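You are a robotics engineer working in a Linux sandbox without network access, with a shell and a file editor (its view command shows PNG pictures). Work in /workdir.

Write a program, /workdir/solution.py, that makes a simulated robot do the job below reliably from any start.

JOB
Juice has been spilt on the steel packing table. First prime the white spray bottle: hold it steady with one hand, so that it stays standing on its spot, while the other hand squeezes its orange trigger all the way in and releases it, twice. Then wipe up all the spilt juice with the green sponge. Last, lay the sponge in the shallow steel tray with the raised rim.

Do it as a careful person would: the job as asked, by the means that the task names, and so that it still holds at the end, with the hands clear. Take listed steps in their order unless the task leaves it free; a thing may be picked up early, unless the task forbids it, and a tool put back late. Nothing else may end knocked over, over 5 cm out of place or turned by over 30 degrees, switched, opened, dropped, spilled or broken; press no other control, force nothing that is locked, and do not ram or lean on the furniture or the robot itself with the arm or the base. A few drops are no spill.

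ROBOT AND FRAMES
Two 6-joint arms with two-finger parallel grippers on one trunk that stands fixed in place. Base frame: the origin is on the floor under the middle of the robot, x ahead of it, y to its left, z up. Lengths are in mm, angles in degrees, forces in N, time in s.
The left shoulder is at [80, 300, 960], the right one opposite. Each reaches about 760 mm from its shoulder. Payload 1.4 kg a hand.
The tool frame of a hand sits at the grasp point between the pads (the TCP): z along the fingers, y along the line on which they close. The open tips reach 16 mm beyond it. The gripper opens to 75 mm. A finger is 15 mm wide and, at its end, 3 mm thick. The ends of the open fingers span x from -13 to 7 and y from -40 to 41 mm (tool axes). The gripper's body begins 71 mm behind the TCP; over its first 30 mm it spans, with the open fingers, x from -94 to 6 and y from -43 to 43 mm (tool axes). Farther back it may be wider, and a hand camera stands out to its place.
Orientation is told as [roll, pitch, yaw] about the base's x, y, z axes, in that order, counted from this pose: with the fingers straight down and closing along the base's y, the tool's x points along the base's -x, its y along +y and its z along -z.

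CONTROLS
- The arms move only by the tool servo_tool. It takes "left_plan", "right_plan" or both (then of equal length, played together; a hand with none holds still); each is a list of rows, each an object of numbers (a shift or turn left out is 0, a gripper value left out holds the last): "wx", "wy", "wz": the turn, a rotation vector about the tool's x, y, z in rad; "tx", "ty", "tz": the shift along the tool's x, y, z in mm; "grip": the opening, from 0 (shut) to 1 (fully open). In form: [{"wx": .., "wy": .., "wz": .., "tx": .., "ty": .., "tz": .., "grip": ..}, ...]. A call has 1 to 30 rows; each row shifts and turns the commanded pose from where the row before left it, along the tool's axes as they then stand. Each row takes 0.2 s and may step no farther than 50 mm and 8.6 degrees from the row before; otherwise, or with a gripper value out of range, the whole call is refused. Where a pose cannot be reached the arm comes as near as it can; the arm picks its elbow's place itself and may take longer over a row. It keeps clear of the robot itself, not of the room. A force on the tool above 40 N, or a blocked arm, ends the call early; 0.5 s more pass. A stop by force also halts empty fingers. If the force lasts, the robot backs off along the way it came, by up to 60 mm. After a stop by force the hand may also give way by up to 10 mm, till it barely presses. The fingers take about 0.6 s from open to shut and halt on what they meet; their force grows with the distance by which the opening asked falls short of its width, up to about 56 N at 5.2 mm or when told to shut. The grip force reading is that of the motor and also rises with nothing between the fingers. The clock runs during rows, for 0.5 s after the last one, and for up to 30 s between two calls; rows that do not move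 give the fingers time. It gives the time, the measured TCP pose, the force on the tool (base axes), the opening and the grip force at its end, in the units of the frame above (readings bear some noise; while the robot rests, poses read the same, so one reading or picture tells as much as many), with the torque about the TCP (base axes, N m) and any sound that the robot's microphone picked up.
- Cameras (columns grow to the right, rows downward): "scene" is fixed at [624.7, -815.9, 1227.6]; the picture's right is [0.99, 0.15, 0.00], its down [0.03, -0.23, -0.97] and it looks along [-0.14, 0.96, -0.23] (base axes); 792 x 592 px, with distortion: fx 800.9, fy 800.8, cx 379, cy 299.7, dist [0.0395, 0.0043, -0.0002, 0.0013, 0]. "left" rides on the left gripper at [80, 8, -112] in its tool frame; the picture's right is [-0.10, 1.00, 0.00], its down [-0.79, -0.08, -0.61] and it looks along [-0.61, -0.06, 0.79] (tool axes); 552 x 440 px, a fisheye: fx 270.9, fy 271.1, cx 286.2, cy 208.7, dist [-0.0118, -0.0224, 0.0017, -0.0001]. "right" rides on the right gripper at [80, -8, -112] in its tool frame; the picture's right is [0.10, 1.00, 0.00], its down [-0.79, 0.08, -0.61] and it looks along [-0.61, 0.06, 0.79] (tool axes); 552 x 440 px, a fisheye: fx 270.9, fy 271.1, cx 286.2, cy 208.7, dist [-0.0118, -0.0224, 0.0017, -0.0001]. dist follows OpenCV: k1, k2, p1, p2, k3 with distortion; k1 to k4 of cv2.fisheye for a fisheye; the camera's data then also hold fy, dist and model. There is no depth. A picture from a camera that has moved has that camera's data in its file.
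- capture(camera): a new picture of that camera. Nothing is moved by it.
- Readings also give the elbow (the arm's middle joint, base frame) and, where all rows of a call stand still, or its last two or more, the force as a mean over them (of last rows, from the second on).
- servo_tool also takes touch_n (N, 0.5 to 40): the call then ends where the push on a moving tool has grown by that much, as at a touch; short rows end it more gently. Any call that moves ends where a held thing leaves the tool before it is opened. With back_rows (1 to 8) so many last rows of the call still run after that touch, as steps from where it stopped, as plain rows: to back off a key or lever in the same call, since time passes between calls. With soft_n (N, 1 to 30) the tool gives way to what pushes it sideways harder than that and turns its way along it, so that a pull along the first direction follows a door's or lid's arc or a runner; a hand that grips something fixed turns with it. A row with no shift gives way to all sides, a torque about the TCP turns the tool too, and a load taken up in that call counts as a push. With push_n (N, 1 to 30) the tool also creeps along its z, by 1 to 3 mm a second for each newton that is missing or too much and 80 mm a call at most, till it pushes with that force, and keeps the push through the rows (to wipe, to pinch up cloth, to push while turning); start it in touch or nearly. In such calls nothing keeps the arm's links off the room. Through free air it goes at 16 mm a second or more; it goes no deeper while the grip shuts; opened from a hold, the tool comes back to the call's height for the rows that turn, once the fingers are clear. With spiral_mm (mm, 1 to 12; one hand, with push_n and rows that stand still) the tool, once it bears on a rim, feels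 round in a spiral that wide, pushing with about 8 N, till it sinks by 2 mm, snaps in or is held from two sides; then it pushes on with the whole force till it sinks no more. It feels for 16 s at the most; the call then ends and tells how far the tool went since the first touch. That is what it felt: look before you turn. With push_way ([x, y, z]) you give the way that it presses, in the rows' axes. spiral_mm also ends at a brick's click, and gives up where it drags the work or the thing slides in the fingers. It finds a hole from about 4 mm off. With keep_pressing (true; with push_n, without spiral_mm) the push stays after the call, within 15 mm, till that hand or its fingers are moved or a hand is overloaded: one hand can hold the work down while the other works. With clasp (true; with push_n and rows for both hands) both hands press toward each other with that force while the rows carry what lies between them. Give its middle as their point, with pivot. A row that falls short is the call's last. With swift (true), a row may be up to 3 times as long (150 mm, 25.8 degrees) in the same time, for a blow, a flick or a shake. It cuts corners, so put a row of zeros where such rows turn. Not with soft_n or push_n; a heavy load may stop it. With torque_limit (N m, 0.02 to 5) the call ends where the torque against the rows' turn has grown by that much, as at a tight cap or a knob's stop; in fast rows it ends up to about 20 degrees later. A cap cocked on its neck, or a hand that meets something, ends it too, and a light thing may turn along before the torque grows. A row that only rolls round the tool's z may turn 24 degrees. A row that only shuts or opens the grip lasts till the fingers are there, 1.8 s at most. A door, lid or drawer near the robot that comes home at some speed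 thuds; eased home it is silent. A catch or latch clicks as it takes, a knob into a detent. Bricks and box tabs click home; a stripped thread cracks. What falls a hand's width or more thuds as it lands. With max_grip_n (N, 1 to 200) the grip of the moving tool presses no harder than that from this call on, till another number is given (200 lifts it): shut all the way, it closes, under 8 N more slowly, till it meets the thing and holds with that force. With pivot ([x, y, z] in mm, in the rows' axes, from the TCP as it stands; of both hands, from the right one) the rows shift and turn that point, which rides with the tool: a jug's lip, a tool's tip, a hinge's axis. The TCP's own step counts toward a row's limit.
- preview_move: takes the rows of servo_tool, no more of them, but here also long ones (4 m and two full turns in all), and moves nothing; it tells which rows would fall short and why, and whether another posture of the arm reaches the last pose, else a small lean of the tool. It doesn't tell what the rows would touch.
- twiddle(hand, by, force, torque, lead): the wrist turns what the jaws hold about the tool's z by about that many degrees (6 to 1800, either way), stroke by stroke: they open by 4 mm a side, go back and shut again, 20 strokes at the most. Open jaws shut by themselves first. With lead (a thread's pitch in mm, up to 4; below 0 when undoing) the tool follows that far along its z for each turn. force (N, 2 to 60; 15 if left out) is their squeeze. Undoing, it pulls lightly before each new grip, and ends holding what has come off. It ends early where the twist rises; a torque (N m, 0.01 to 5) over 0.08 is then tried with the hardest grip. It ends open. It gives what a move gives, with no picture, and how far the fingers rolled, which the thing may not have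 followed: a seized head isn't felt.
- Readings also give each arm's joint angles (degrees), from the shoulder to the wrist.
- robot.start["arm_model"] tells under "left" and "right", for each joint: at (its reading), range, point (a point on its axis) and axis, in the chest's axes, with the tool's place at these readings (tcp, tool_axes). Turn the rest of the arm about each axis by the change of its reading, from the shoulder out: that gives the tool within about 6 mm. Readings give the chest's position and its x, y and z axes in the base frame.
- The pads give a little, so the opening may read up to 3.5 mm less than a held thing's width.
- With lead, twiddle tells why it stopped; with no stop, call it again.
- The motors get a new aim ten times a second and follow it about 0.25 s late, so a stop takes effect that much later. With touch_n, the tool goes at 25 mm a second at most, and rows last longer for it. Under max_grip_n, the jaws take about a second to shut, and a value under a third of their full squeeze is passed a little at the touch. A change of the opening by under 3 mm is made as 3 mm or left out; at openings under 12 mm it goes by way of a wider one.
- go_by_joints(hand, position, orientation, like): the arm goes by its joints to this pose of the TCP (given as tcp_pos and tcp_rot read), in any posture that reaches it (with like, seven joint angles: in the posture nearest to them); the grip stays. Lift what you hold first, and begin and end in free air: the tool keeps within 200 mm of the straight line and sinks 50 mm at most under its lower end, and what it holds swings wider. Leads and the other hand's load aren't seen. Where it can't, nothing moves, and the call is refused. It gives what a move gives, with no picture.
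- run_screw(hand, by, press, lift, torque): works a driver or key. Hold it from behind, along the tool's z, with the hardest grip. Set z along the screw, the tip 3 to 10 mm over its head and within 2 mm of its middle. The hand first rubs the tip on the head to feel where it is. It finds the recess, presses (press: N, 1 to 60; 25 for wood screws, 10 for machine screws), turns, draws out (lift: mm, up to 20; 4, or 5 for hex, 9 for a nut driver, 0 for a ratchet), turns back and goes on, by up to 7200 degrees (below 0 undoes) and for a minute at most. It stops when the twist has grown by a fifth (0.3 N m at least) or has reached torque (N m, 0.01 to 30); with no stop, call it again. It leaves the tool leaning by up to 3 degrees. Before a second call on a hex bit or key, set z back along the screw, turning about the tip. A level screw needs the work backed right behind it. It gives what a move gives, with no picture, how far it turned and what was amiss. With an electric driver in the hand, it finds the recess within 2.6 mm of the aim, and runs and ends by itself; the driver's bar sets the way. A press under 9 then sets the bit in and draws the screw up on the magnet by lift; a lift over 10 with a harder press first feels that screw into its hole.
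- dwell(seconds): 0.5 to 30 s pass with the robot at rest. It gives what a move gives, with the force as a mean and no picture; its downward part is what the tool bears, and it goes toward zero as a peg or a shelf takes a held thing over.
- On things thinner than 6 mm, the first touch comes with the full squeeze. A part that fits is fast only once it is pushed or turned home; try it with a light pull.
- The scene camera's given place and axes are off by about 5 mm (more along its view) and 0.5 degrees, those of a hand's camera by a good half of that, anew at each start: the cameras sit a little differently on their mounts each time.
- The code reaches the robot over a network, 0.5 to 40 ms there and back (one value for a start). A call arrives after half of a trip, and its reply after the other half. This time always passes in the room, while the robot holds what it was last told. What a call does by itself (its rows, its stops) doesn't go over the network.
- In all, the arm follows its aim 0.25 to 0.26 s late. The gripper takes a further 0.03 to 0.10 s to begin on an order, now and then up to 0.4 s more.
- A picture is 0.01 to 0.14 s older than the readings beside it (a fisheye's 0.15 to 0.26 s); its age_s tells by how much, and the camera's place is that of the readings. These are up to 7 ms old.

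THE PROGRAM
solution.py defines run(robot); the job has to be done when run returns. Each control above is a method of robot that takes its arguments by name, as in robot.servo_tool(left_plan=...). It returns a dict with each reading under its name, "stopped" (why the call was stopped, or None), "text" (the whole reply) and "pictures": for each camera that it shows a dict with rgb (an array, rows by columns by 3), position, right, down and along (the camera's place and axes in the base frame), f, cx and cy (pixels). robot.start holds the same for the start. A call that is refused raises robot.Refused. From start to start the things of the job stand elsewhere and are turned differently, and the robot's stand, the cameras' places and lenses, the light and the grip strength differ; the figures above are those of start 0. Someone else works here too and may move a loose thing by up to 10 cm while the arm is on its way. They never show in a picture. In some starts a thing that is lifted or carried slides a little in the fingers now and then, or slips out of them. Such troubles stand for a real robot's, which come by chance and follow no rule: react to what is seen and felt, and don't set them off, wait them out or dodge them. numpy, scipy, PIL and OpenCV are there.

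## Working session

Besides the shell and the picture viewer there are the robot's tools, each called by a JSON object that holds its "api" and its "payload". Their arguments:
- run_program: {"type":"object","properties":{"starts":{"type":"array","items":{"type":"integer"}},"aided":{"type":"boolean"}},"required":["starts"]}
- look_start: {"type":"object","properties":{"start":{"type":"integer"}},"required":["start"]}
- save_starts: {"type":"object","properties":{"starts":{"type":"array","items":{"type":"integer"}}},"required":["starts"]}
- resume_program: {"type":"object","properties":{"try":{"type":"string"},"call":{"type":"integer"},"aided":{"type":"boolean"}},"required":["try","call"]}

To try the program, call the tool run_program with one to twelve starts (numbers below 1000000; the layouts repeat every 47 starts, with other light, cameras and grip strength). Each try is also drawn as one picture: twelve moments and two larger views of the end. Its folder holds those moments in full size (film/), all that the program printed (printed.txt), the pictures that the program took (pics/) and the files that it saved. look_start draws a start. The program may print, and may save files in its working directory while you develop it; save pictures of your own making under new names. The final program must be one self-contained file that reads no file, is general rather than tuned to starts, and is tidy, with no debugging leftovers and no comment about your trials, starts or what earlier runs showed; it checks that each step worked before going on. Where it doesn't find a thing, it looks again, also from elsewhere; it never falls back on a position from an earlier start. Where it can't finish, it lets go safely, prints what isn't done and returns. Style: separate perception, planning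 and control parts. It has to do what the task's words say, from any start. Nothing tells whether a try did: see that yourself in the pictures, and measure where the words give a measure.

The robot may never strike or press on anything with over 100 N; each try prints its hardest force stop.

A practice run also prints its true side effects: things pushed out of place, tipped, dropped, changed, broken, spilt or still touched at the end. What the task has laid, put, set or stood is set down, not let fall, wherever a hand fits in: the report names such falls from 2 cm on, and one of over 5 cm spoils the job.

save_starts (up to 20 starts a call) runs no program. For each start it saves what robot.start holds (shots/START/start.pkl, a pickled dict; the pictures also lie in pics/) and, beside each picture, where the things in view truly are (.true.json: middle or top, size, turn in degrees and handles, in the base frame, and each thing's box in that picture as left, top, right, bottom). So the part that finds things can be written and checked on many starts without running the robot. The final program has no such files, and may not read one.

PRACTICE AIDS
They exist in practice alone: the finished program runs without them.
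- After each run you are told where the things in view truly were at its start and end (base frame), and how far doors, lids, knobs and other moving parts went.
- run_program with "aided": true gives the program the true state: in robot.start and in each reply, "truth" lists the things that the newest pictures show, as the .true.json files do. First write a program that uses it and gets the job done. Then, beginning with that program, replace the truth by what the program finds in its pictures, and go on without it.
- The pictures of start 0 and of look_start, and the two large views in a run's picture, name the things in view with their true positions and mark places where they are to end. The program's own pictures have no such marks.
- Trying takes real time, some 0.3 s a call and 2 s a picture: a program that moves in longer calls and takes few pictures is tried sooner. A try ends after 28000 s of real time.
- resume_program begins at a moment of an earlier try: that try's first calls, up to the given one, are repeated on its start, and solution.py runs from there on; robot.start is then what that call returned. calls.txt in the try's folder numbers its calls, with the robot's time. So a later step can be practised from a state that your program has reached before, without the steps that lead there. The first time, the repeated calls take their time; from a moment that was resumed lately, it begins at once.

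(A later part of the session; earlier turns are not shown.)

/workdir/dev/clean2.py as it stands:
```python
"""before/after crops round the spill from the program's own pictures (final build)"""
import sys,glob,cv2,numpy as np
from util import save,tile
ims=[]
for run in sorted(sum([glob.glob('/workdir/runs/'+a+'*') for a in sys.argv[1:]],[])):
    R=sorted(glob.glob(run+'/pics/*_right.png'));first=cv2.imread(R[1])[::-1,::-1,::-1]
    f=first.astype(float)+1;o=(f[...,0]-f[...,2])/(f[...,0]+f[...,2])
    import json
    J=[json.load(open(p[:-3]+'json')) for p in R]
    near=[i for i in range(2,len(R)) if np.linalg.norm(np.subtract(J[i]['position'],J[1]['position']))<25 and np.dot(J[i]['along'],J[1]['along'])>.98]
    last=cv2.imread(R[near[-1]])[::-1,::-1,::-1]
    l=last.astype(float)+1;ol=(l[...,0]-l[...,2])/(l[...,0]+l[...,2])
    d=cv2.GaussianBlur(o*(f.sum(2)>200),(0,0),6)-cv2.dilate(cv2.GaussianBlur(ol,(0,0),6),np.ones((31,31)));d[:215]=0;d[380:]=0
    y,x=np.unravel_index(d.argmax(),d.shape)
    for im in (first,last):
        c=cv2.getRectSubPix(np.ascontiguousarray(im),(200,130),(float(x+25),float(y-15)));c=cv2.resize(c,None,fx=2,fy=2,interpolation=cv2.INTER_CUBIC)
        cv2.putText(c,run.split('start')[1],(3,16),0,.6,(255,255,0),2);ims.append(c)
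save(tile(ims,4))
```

View /tmp/v.png

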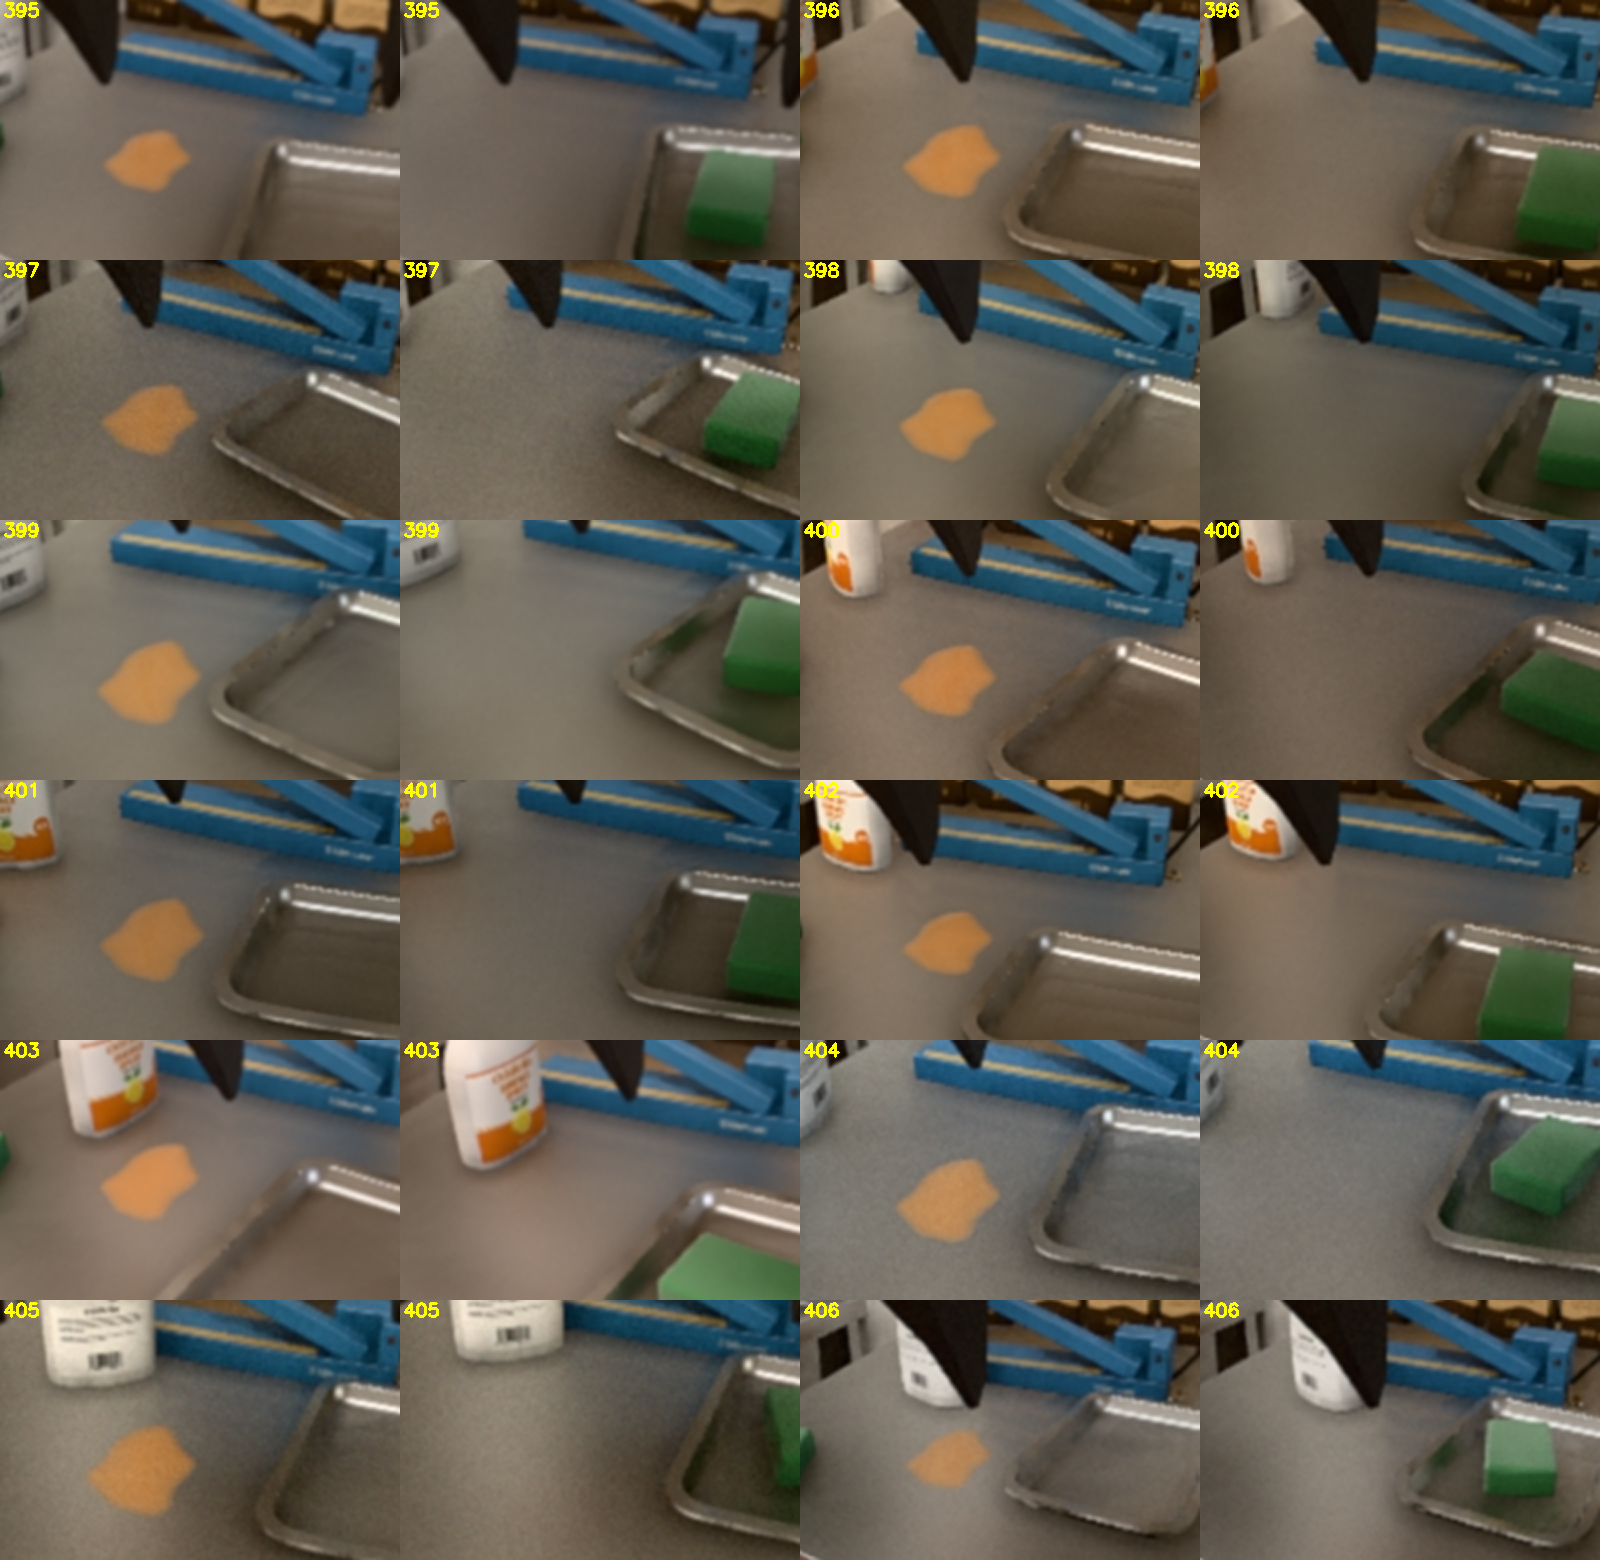

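{"api": "run_program", "payload": {"starts": [407,408,409,410,411,412,413,414,415,416,417,418]}}

```text
start 407: the program ran to its end; ended at 263 s after 164 calls; force stops 0; side effects: none; picture: runs/043_start407/film.png
truly, at the start (base frame, mm): spray bottle middle [646.0, 155.0, 1035.0], turned 127.0 degrees; third spray bottle trigger middle [668.0, 126.0, 1125.0], turned to -0.0 degrees (shut 0.0, open 20.0); sponge middle [480.0, 80.0, 915.0]; shallow steel tray middle [586.0, -251.0, 911.0], turned -12.0 degrees; label scale print button middle [611.0, -538.0, 919.0], slid to -0.0 (shut 0.0, open 3.0); label scale tare button middle [611.0, -572.0, 919.0], slid to -0.0 (shut 0.0, open 3.0)
truly, at the end (base frame, mm): spray bottle middle [645.0, 155.0, 1035.0], turned 127.0 degrees; third spray bottle trigger middle [667.0, 126.0, 1125.0], turned to -0.0 degrees (shut 0.0, open 20.0); sponge middle [591.0, -245.0, 919.0]; shallow steel tray middle [586.0, -251.0, 911.0], turned -12.0 degrees; bag sealer bar middle [763.0, -27.0, 1019.0], turned to 22.0 degrees (shut 0.0, open 22.0)
truly, parts that move: third spray bottle trigger turns from 0 (shut) to 20 (open) degrees: -0 at the start, -0 to 20 on the way, -0 at the end; label scale print button slides from 0 (shut) to 3 (open) mm: -0 at the start, -0 to -0 on the way, -0 at the end; label scale tare button slides from 0 (shut) to 3 (open) mm: -0 at the start, -0 to -0 on the way, -0 at the end; bag sealer bar turns from 0 (shut) to 22 (open) degrees: 22 at the start, 22 to 22 on the way, 22 at the end; stopcock turns from 90 (shut) to 0 (open) degrees: 0 at the start, 0 to 0 on the way, 0 at the end; label scale pan slides from 0 (shut) to 9 (open) mm: 0.2 at the start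, 0.2 to 0.2 on the way, 0.2 at the end
Done.

start 408: the program ran to its end; ended at 266 s after 173 calls; force stops 0; side effects: none; picture: runs/043_start408/film.png
truly, at the start (base frame, mm): spray bottle middle [601.0, 158.0, 1035.0], turned 20.0 degrees; third spray bottle trigger middle [566.0, 146.0, 1125.0], turned to -0.0 degrees (shut 0.0, open 20.0); sponge middle [480.0, 80.0, 915.0]; shallow steel tray middle [541.0, -249.0, 911.0], turned 91.0 degrees; label scale print button middle [589.0, -538.0, 919.0], slid to -0.0 (shut 0.0, open 3.0); label scale tare button middle [589.0, -572.0, 919.0], slid to -0.0 (shut 0.0, open 3.0); label scale middle [699.0, -480.0, 909.0], turned -90.0 degrees
truly, at the end (base frame, mm): spray bottle middle [599.0, 159.0, 1035.0], turned 22.0 degrees; third spray bottle trigger middle [565.0, 145.0, 1125.0], turned to -0.0 degrees (shut 0.0, open 20.0); sponge middle [541.0, -244.0, 919.0]; shallow steel tray middle [541.0, -249.0, 911.0], turned 91.0 degrees; bag sealer bar middle [763.0, -27.0, 1019.0], turned to 22.0 degrees (shut 0.0, open 22.0)
truly, parts that move: third spray bottle trigger turns from 0 (shut) to 20 (open) degrees: -0 at the start, -0 to 20 on the way, -0 at the end; label scale print button slides from 0 (shut) to 3 (open) mm: -0 at the start, -0 to -0 on the way, -0 at the end; label scale tare button slides from 0 (shut) to 3 (open) mm: -0 at the start, -0 to -0 on the way, -0 at the end; bag sealer bar turns from 0 (shut) to 22 (open) degrees: 22 at the start, 22 to 22 on the way, 22 at the end; stopcock turns from 90 (shut) to 0 (open) degrees: 0 at the start, 0 to 0 on the way, 0 at the end; label scale pan slides from 0 (shut) to 9 (open) mm: 0.2 at the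 start, 0.2 to 0.2 on the way, 0.2 at the end
Done.

start 409: the program ran to its end; ended at 401 s after 276 calls; force stops 0; side effects: none; picture: runs/043_start409/film.png
truly, at the start (base frame, mm): spray bottle middle [725.0, 170.0, 1035.0], turned 44.0 degrees; third spray bottle trigger middle [699.0, 145.0, 1125.0], turned to -0.0 degrees (shut 0.0, open 20.0); sponge middle [530.0, 130.0, 915.0]; shallow steel tray middle [542.0, -183.0, 911.0], turned 18.0 degrees; label scale print button middle [617.0, -514.0, 919.0], slid to -0.0 (shut 0.0, open 3.0); label scale tare button middle [617.0, -548.0, 919.0], slid to -0.0 (shut 0.0, open 3.0); label scale middle [727.0, -456.0, 909.0], turned -90.0 degrees
truly, at the end (base frame, mm): spray bottle middle [722.0, 169.0, 1035.0], turned 44.0 degrees; third spray bottle trigger middle [696.0, 143.0, 1125.0], turned to -0.0 degrees (shut 0.0, open 20.0); sponge middle [542.0, -182.0, 919.0]; shallow steel tray middle [542.0, -183.0, 911.0], turned 18.0 degrees
truly, parts that move: third spray bottle trigger turns from 0 (shut) to 20 (open) degrees: -0 at the start, -0 to 20 on the way, -0 at the end; label scale print button slides from 0 (shut) to 3 (open) mm: -0 at the start, -0 to -0 on the way, -0 at the end; label scale tare button slides from 0 (shut) to 3 (open) mm: -0 at the start, -0 to -0 on the way, -0 at the end; bag sealer bar turns from 0 (shut) to 22 (open) degrees: 22 at the start, 22 to 22 on the way, 22 at the end; stopcock turns from 90 (shut) to 0 (open) degrees: 0 at the start, 0 to 0 on the way, 0 at the end; label scale pan slides from 0 (shut) to 9 (open) mm: 0.2 at the start, 0.2 to 0.2 on the way, 0.2 at the end
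The two hands cannot both get at the bottle as it stands; for the priming it is moved by 29 mm and turned by 15 degrees.
Done.

start 410: the program ran to its end; ended at 421 s after 272 calls; force stops 0; side effects: none; picture: runs/043_start410/film.png
truly, at the start (base frame, mm): spray bottle middle [706.0, 143.0, 1035.0], turned -90.0 degrees; third spray bottle trigger middle [706.0, 179.0, 1125.0], turned to -0.0 degrees (shut 0.0, open 20.0); sponge middle [480.0, 180.0, 915.0]; shallow steel tray middle [635.0, -183.0, 911.0], turned -160.0 degrees; label scale print button middle [567.0, -469.0, 919.0], slid to -0.0 (shut 0.0, open 3.0); label scale tare button middle [567.0, -503.0, 919.0], slid to -0.0 (shut 0.0, open 3.0); label scale middle [677.0, -411.0, 909.0], turned -90.0 degrees; label scale pan middle [701.0, -411.0, 929.0], slid to 0.2 (shut 0.0, open 9.0); rye loaf middle [510.0, -681.0, 937.0], turned 20.0 degrees
truly, at the end (base frame, mm): spray bottle middle [694.0, 131.0, 1035.0], turned -91.0 degrees; third spray bottle trigger middle [695.0, 168.0, 1125.0], turned to -0.0 degrees (shut 0.0, open 20.0); sponge middle [629.0, -179.0, 919.0]; shallow steel tray middle [635.0, -183.0, 911.0], turned -160.0 degrees; label scale print button middle [567.0, -469.0, 919.0], slid to -0.0 (shut 0.0, open 3.0); bag sealer bar middle [763.0, 73.0, 1019.0], turned to 22.0 degrees (shut 0.0, open 22.0); label scale tare button middle [567.0, -503.0, 919.0], slid to -0.0 (shut 0.0, open 3.0); label scale middle [677.0, -411.0, 909.0], turned -90.0 degrees; label scale pan middle [701.0, -411.0, 929.0], slid to 0.2 (shut 0.0, open 9.0)
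truly, parts that move: third spray bottle trigger turns from 0 (shut) to 20 (open) degrees: -0 at the start, -0 to 20 on the way, -0 at the end; label scale print button slides from 0 (shut) to 3 (open) mm: -0 at the start, -0 to -0 on the way, -0 at the end; label scale tare button slides from 0 (shut) to 3 (open) mm: -0 at the start, -0 to -0 on the way, -0 at the end; label scale pan slides from 0 (shut) to 9 (open) mm: 0.2 at the start, 0.2 to 0.2 on the way, 0.2 at the end; bag sealer bar turns from 0 (shut) to 22 (open) degrees: 22 at the start, 22 to 22 on the way, 22 at the end; stopcock turns from 90 (shut) to 0 (open) degrees: 0 at the start, 0 to 0 on the way, 0 at the end
The two hands cannot both get at the bottle as it stands; for the priming it is moved by 16 mm and turned by 45 degrees.
Done.

start 411: the program ran to its end; ended at 378 s after 265 calls; force stops 0; side effects: none; picture: runs/043_start411/film.png
truly, at the start (base frame, mm): spray bottle middle [690.0, 165.0, 1035.0], turned -98.0 degrees; third spray bottle trigger middle [696.0, 202.0, 1125.0], turned to -0.0 degrees (shut 0.0, open 20.0); sponge middle [480.0, 130.0, 915.0]; shallow steel tray middle [567.0, -206.0, 911.0], turned -73.0 degrees; label scale print button middle [567.0, -522.0, 919.0], slid to -0.0 (shut 0.0, open 3.0); label scale tare button middle [567.0, -556.0, 919.0], slid to -0.0 (shut 0.0, open 3.0); label scale middle [677.0, -464.0, 909.0], turned -90.0 degrees; label scale pan middle [701.0, -464.0, 929.0], slid to 0.2 (shut 0.0, open 9.0)
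truly, at the end (base frame, mm): spray bottle middle [686.0, 173.0, 1035.0], turned -99.0 degrees; third spray bottle trigger middle [691.0, 209.0, 1125.0], turned to -0.0 degrees (shut 0.0, open 20.0); sponge middle [573.0, -206.0, 919.0]; shallow steel tray middle [567.0, -206.0, 911.0], turned -73.0 degrees; bag sealer bar middle [763.0, 23.0, 1019.0], turned to 22.0 degrees (shut 0.0, open 22.0); label scale print button middle [567.0, -522.0, 919.0], slid to -0.0 (shut 0.0, open 3.0)
truly, parts that move: third spray bottle trigger turns from 0 (shut) to 20 (open) degrees: -0 at the start, -0 to 20 on the way, -0 at the end; label scale print button slides from 0 (shut) to 3 (open) mm: -0 at the start, -0 to -0 on the way, -0 at the end; label scale tare button slides from 0 (shut) to 3 (open) mm: -0 at the start, -0 to -0 on the way, -0 at the end; label scale pan slides from 0 (shut) to 9 (open) mm: 0.2 at the start, 0.2 to 0.2 on the way, 0.2 at the end; bag sealer bar turns from 0 (shut) to 22 (open) degrees: 22 at the start, 22 to 22 on the way, 22 at the end; stopcock turns from 90 (shut) to 0 (open) degrees: 0 at the start, 0 to 0 on the way, 0 at the end
The two hands cannot both get at the bottle as it stands; for the priming it is moved by 0 mm and turned by 30 degrees.
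Done.

start 412: the program ran to its end; ended at 272 s after 164 calls; force stops 0; side effects: none; picture: runs/043_start412/film.png
truly, at the start (base frame, mm): spray bottle middle [599.0, 90.0, 1035.0], turned 20.0 degrees; third spray bottle trigger middle [564.0, 78.0, 1125.0], turned to -0.0 degrees (shut 0.0, open 20.0); sponge middle [430.0, 80.0, 915.0]; shallow steel tray middle [579.0, -243.0, 911.0], turned -165.0 degrees; label scale print button middle [561.0, -538.0, 919.0], slid to -0.0 (shut 0.0, open 3.0); label scale tare button middle [561.0, -572.0, 919.0], slid to -0.0 (shut 0.0, open 3.0); label scale middle [671.0, -480.0, 909.0], turned -90.0 degrees; label scale pan middle [695.0, -480.0, 929.0], slid to 0.2 (shut 0.0, open 9.0)
truly, at the end (base frame, mm): spray bottle middle [597.0, 91.0, 1035.0], turned 24.0 degrees; third spray bottle trigger middle [563.0, 76.0, 1125.0], turned to -0.0 degrees (shut 0.0, open 20.0); sponge middle [583.0, -233.0, 919.0]; shallow steel tray middle [579.0, -243.0, 911.0], turned -165.0 degrees; bag sealer bar middle [713.0, -27.0, 1019.0], turned to 22.0 degrees (shut 0.0, open 22.0); label scale print button middle [561.0, -538.0, 919.0], slid to -0.0 (shut 0.0, open 3.0)
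truly, parts that move: third spray bottle trigger turns from 0 (shut) to 20 (open) degrees: -0 at the start, -0 to 20 on the way, -0 at the end; label scale print button slides from 0 (shut) to 3 (open) mm: -0 at the start, -0 to -0 on the way, -0 at the end; label scale tare button slides from 0 (shut) to 3 (open) mm: -0 at the start, -0 to -0 on the way, -0 at the end; label scale pan slides from 0 (shut) to 9 (open) mm: 0.2 at the start, 0.2 to 0.2 on the way, 0.2 at the end; bag sealer bar turns from 0 (shut) to 22 (open) degrees: 22 at the start, 22 to 22 on the way, 22 at the end; stopcock turns from 90 (shut) to 0 (open) degrees: 0 at the start, 0 to 0 on the way, 0 at the end
Done.

start 413: the program ran to its end; ended at 260 s after 168 calls; force stops 0; side effects: none; picture: runs/043_start413/film.png
truly, at the start (base frame, mm): spray bottle middle [628.0, 78.0, 1035.0], turned 59.0 degrees; third spray bottle trigger middle [609.0, 46.0, 1125.0], turned to -0.0 degrees (shut 0.0, open 20.0); sponge middle [480.0, 80.0, 915.0]; shallow steel tray middle [641.0, -214.0, 911.0], turned -176.0 degrees; label scale print button middle [619.0, -538.0, 919.0], slid to -0.0 (shut 0.0, open 3.0); label scale tare button middle [619.0, -572.0, 919.0], slid to -0.0 (shut 0.0, open 3.0)
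truly, at the end (base frame, mm): spray bottle middle [627.0, 78.0, 1035.0], turned 59.0 degrees; third spray bottle trigger middle [608.0, 46.0, 1125.0], turned to -0.0 degrees (shut 0.0, open 20.0); sponge middle [640.0, -211.0, 919.0]; shallow steel tray middle [641.0, -214.0, 911.0], turned -176.0 degrees; bag sealer bar middle [763.0, -27.0, 1019.0], turned to 22.0 degrees (shut 0.0, open 22.0)
truly, parts that move: third spray bottle trigger turns from 0 (shut) to 20 (open) degrees: -0 at the start, -0 to 20 on the way, -0 at the end; label scale print button slides from 0 (shut) to 3 (open) mm: -0 at the start, -0 to -0 on the way, -0 at the end; label scale tare button slides from 0 (shut) to 3 (open) mm: -0 at the start, -0 to -0 on the way, -0 at the end; bag sealer bar turns from 0 (shut) to 22 (open) degrees: 22 at the start, 22 to 22 on the way, 22 at the end; stopcock turns from 90 (shut) to 0 (open) degrees: 0 at the start, 0 to 0 on the way, 0 at the end; label scale pan slides from 0 (shut) to 9 (open) mm: 0.2 at the start, 0.2 to 0.2 on the way, 0.2 at the end
Done.

start 414: the program ran to its end; ended at 398 s after 276 calls; force stops 0; side effects: none; picture: runs/043_start414/film.png
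truly, at the start (base frame, mm): spray bottle middle [636.0, 175.0, 1035.0], turned -2.0 degrees; third spray bottle trigger middle [599.0, 177.0, 1125.0], turned to -0.0 degrees (shut 0.0, open 20.0); sponge middle [430.0, 130.0, 915.0]; shallow steel tray middle [562.0, -204.0, 911.0], turned 17.0 degrees; label scale print button middle [491.0, -488.0, 919.0], slid to -0.0 (shut 0.0, open 3.0); label scale tare button middle [491.0, -522.0, 919.0], slid to -0.0 (shut 0.0, open 3.0); label scale middle [601.0, -430.0, 909.0], turned -90.0 degrees; label scale pan middle [625.0, -430.0, 929.0], slid to 0.2 (shut 0.0, open 9.0); rye loaf middle [434.0, -700.0, 937.0], turned 20.0 degrees; bag sealer bar middle [713.0, 23.0, 1019.0], turned to 22.0 degrees (shut 0.0, open 22.0)
truly, at the end (base frame, mm): spray bottle middle [637.0, 176.0, 1035.0], turned -4.0 degrees; third spray bottle trigger middle [600.0, 179.0, 1125.0], turned to -0.0 degrees (shut 0.0, open 20.0); sponge middle [560.0, -206.0, 919.0]; shallow steel tray middle [562.0, -204.0, 911.0], turned 17.0 degrees; label scale print button middle [491.0, -488.0, 919.0], slid to -0.0 (shut 0.0, open 3.0); bag sealer bar middle [713.0, 23.0, 1019.0], turned to 22.0 degrees (shut 0.0, open 22.0); label scale middle [601.0, -430.0, 909.0], turned -90.0 degrees; label scale pan middle [625.0, -430.0, 929.0], slid to 0.2 (shut 0.0, open 9.0); label scale tare button middle [491.0, -522.0, 919.0], slid to -0.0 (shut 0.0, open 3.0)
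truly, parts that move: third spray bottle trigger turns from 0 (shut) to 20 (open) degrees: -0 at the start, -0 to 20 on the way, -0 at the end; label scale print button slides from 0 (shut) to 3 (open) mm: -0 at the start, -0 to -0 on the way, -0 at the end; label scale tare button slides from 0 (shut) to 3 (open) mm: -0 at the start, -0 to -0 on the way, -0 at the end; label scale pan slides from 0 (shut) to 9 (open) mm: 0.2 at the start, 0.2 to 0.2 on the way, 0.2 at the end; bag sealer bar turns from 0 (shut) to 22 (open) degrees: 22 at the start, 22 to 22 on the way, 22 at the end; stopcock turns from 90 (shut) to 0 (open) degrees: 0 at the start, 0 to 0 on the way, 0 at the end
The two hands cannot both get at the bottle as it stands; for the priming it is moved by 0 mm and turned by 30 degrees.
Done.

start 415: the program ran to its end; ended at 558 s after 402 calls; force stops 0; side effects: none; picture: runs/043_start415/film.png
truly, at the start (base frame, mm): spray bottle middle [793.0, 265.0, 1035.0], turned 170.0 degrees; third spray bottle trigger middle [829.0, 259.0, 1125.0], turned to -0.0 degrees (shut 0.0, open 20.0); sponge middle [480.0, 180.0, 915.0]; shallow steel tray middle [605.0, -165.0, 911.0], turned -4.0 degrees; label scale print button middle [612.0, -438.0, 919.0], slid to -0.0 (shut 0.0, open 3.0); label scale tare button middle [612.0, -472.0, 919.0], slid to -0.0 (shut 0.0, open 3.0); label scale middle [722.0, -380.0, 909.0], turned -90.0 degrees; rye loaf middle [555.0, -650.0, 937.0], turned 20.0 degrees
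truly, at the end (base frame, mm): spray bottle middle [796.0, 269.0, 1035.0], turned 165.0 degrees; third spray bottle trigger middle [832.0, 259.0, 1125.0], turned to -0.0 degrees (shut 0.0, open 20.0); sponge middle [601.0, -155.0, 919.0]; shallow steel tray middle [605.0, -165.0, 911.0], turned -4.0 degrees; label scale print button middle [612.0, -438.0, 919.0], slid to -0.0 (shut 0.0, open 3.0); bag sealer bar middle [763.0, 73.0, 1019.0], turned to 22.0 degrees (shut 0.0, open 22.0); label scale tare button middle [612.0, -472.0, 919.0], slid to -0.0 (shut 0.0, open 3.0)
truly, parts that move: third spray bottle trigger turns from 0 (shut) to 20 (open) degrees: -0 at the start, -0 to 20 on the way, -0 at the end; label scale print button slides from 0 (shut) to 3 (open) mm: -0 at the start, -0 to -0 on the way, -0 at the end; label scale tare button slides from 0 (shut) to 3 (open) mm: -0 at the start, -0 to -0 on the way, -0 at the end; bag sealer bar turns from 0 (shut) to 22 (open) degrees: 22 at the start, 22 to 22 on the way, 22 at the end; stopcock turns from 90 (shut) to 0 (open) degrees: 0 at the start, 0 to 0 on the way, 0 at the end; label scale pan slides from 0 (shut) to 9 (open) mm: 0.2 at the start, 0.2 to 0.2 on the way, 0.2 at the end
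The two hands cannot both get at the bottle as it stands; for the priming it is moved by 144 mm and turned by 45 degrees.
leaving the bottle on its spot: the bottle is not in the hand
leaving the bottle on its spot: the bottle has slid in the fingers
Done.

start 416: the program ran to its end; ended at 262 s after 167 calls; force stops 0; side effects: none; picture: runs/043_start416/film.png
truly, at the start (base frame, mm): spray bottle middle [621.0, 122.0, 1035.0], turned 32.0 degrees; third spray bottle trigger middle [590.0, 102.0, 1125.0], turned to -0.0 degrees (shut 0.0, open 20.0); sponge middle [430.0, 130.0, 915.0]; shallow steel tray middle [463.0, -213.0, 911.0], turned 13.0 degrees; label scale print button middle [517.0, -511.0, 919.0], slid to -0.0 (shut 0.0, open 3.0); label scale tare button middle [517.0, -545.0, 919.0], slid to -0.0 (shut 0.0, open 3.0); label scale middle [627.0, -453.0, 909.0], turned -90.0 degrees; label scale pan middle [651.0, -453.0, 929.0], slid to 0.2 (shut 0.0, open 9.0); rye loaf middle [460.0, -723.0, 937.0], turned 20.0 degrees; bag sealer bar middle [713.0, 23.0, 1019.0], turned to 22.0 degrees (shut 0.0, open 22.0)
truly, at the end (base frame, mm): spray bottle middle [621.0, 122.0, 1035.0], turned 33.0 degrees; third spray bottle trigger middle [590.0, 102.0, 1125.0], turned to -0.0 degrees (shut 0.0, open 20.0); sponge middle [468.0, -214.0, 919.0]; shallow steel tray middle [463.0, -213.0, 911.0], turned 13.0 degrees; bag sealer bar middle [713.0, 23.0, 1019.0], turned to 22.0 degrees (shut 0.0, open 22.0); label scale print button middle [517.0, -511.0, 919.0], slid to -0.0 (shut 0.0, open 3.0); label scale middle [627.0, -453.0, 909.0], turned -90.0 degrees; label scale pan middle [651.0, -453.0, 929.0],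 slid to 0.2 (shut 0.0, open 9.0); label scale tare button middle [517.0, -545.0, 919.0], slid to -0.0 (shut 0.0, open 3.0)
truly, parts that move: third spray bottle trigger turns from 0 (shut) to 20 (open) degrees: -0 at the start, -0 to 20 on the way, -0 at the end; label scale print button slides from 0 (shut) to 3 (open) mm: -0 at the start, -0 to -0 on the way, -0 at the end; label scale tare button slides from 0 (shut) to 3 (open) mm: -0 at the start, -0 to -0 on the way, -0 at the end; label scale pan slides from 0 (shut) to 9 (open) mm: 0.2 at the start, 0.2 to 0.2 on the way, 0.2 at the end; bag sealer bar turns from 0 (shut) to 22 (open) degrees: 22 at the start, 22 to 22 on the way, 22 at the end; stopcock turns from 90 (shut) to 0 (open) degrees: 0 at the start, 0 to 0 on the way, 0 at the end
Done.

start 417: the program ran to its end; ended at 434 s after 310 calls; force stops 0; side effects: none; picture: runs/043_start417/film.png
truly, at the start (base frame, mm): spray bottle middle [712.0, 262.0, 1035.0], turned -27.0 degrees; third spray bottle trigger middle [679.0, 279.0, 1125.0], turned to -0.0 degrees (shut 0.0, open 20.0); sponge middle [480.0, 180.0, 915.0]; shallow steel tray middle [569.0, -125.0, 911.0], turned 171.0 degrees; label scale print button middle [542.0, -438.0, 919.0], slid to -0.0 (shut 0.0, open 3.0); label scale tare button middle [542.0, -472.0, 919.0], slid to -0.0 (shut 0.0, open 3.0); label scale middle [652.0, -380.0, 909.0], turned -90.0 degrees; label scale pan middle [676.0, -380.0, 929.0], slid to 0.2 (shut 0.0, open 9.0); rye loaf middle [485.0, -650.0, 937.0], turned 20.0 degrees
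truly, at the end (base frame, mm): spray bottle middle [708.0, 262.0, 1035.0], turned -14.0 degrees; third spray bottle trigger middle [672.0, 271.0, 1125.0], turned to -0.0 degrees (shut 0.0, open 20.0); sponge middle [567.0, -123.0, 919.0]; shallow steel tray middle [569.0, -125.0, 911.0], turned 171.0 degrees; label scale print button middle [542.0, -438.0, 919.0], slid to -0.0 (shut 0.0, open 3.0); label scale tare button middle [542.0, -472.0, 919.0], slid to -0.0 (shut 0.0, open 3.0); label scale middle [652.0, -380.0, 909.0], turned -90.0 degrees; label scale pan middle [676.0, -380.0, 929.0], slid to 0.2 (shut 0.0, open 9.0); bag sealer bar middle [763.0, 73.0, 1019.0], turned to 22.0 degrees (shut 0.0, open 22.0)
truly, parts that move: third spray bottle trigger turns from 0 (shut) to 20 (open) degrees: -0 at the start, -0 to 20 on the way, -0 at the end; label scale print button slides from 0 (shut) to 3 (open) mm: -0 at the start, -0 to -0 on the way, -0 at the end; label scale tare button slides from 0 (shut) to 3 (open) mm: -0 at the start, -0 to -0 on the way, -0 at the end; label scale pan slides from 0 (shut) to 9 (open) mm: 0.2 at the start, 0.2 to 0.2 on the way, 0.2 at the end; bag sealer bar turns from 0 (shut) to 22 (open) degrees: 22 at the start, 22 to 22 on the way, 22 at the end; stopcock turns from 90 (shut) to 0 (open) degrees: 0 at the start, 0 to 0 on the way, 0 at the end
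The two hands cannot both get at the bottle as it stands; for the priming it is moved by 117 mm and turned by 0 degrees.
Done.

start 418: the program ran to its end; ended at 522 s after 366 calls; force stops 0; side effects: none; picture: runs/043_start418/film.png
truly, at the start (base frame, mm): spray bottle middle [821.0, 183.0, 1035.0], turned 179.0 degrees; third spray bottle trigger middle [857.0, 182.0, 1125.0], turned to -0.0 degrees (shut 0.0, open 20.0); sponge middle [480.0, 130.0, 915.0]; shallow steel tray middle [618.0, -201.0, 911.0], turned -2.0 degrees; label scale print button middle [596.0, -488.0, 919.0], slid to -0.0 (shut 0.0, open 3.0); label scale tare button middle [596.0, -522.0, 919.0], slid to -0.0 (shut 0.0, open 3.0); label scale middle [706.0, -430.0, 909.0], turned -90.0 degrees; label scale pan middle [730.0, -430.0, 929.0], slid to 0.2 (shut 0.0, open 9.0)
truly, at the end (base frame, mm): spray bottle middle [824.0, 177.0, 1035.0], turned 176.0 degrees; third spray bottle trigger middle [861.0, 174.0, 1125.0], turned to -0.0 degrees (shut 0.0, open 20.0); sponge middle [620.0, -198.0, 919.0]; shallow steel tray middle [618.0, -201.0, 911.0], turned -2.0 degrees; bag sealer bar middle [763.0, 23.0, 1019.0], turned to 22.0 degrees (shut 0.0, open 22.0); label scale print button middle [596.0, -488.0, 919.0], slid to -0.0 (shut 0.0, open 3.0)
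truly, parts that move: third spray bottle trigger turns from 0 (shut) to 20 (open) degrees: -0 at the start, -0 to 20 on the way, -0 at the end; label scale print button slides from 0 (shut) to 3 (open) mm: -0 at the start, -0 to -0 on the way, -0 at the end; label scale tare button slides from 0 (shut) to 3 (open) mm: -0 at the start, -0 to -0 on the way, -0 at the end; label scale pan slides from 0 (shut) to 9 (open) mm: 0.2 at the start, 0.2 to 0.2 on the way, 0.2 at the end; bag sealer bar turns from 0 (shut) to 22 (open) degrees: 22 at the start, 22 to 22 on the way, 22 at the end; stopcock turns from 90 (shut) to 0 (open) degrees: 0 at the start, 0 to 0 on the way, 0 at the end
The two hands cannot both get at the bottle as it stands; for the priming it is moved by 141 mm and turned by 45 degrees.
Done.
```

```bash
cd /workdir && cmp solution.py old/solution_final_041.py && echo same && ls runs | grep ^043 | tr '\n' ' ' && ls runs/043_start415/pics | wc -l && cd dev && OMP_NUM_THREADS=1 python3 clean2.py 043 && cp /tmp/v.png /tmp/v043.png
```

```text
same
043_start407 043_start408 043_start409 043_start410 043_start411 043_start412 043_start413 043_start414 043_start415 043_start416 043_start417 043_start418 208
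```

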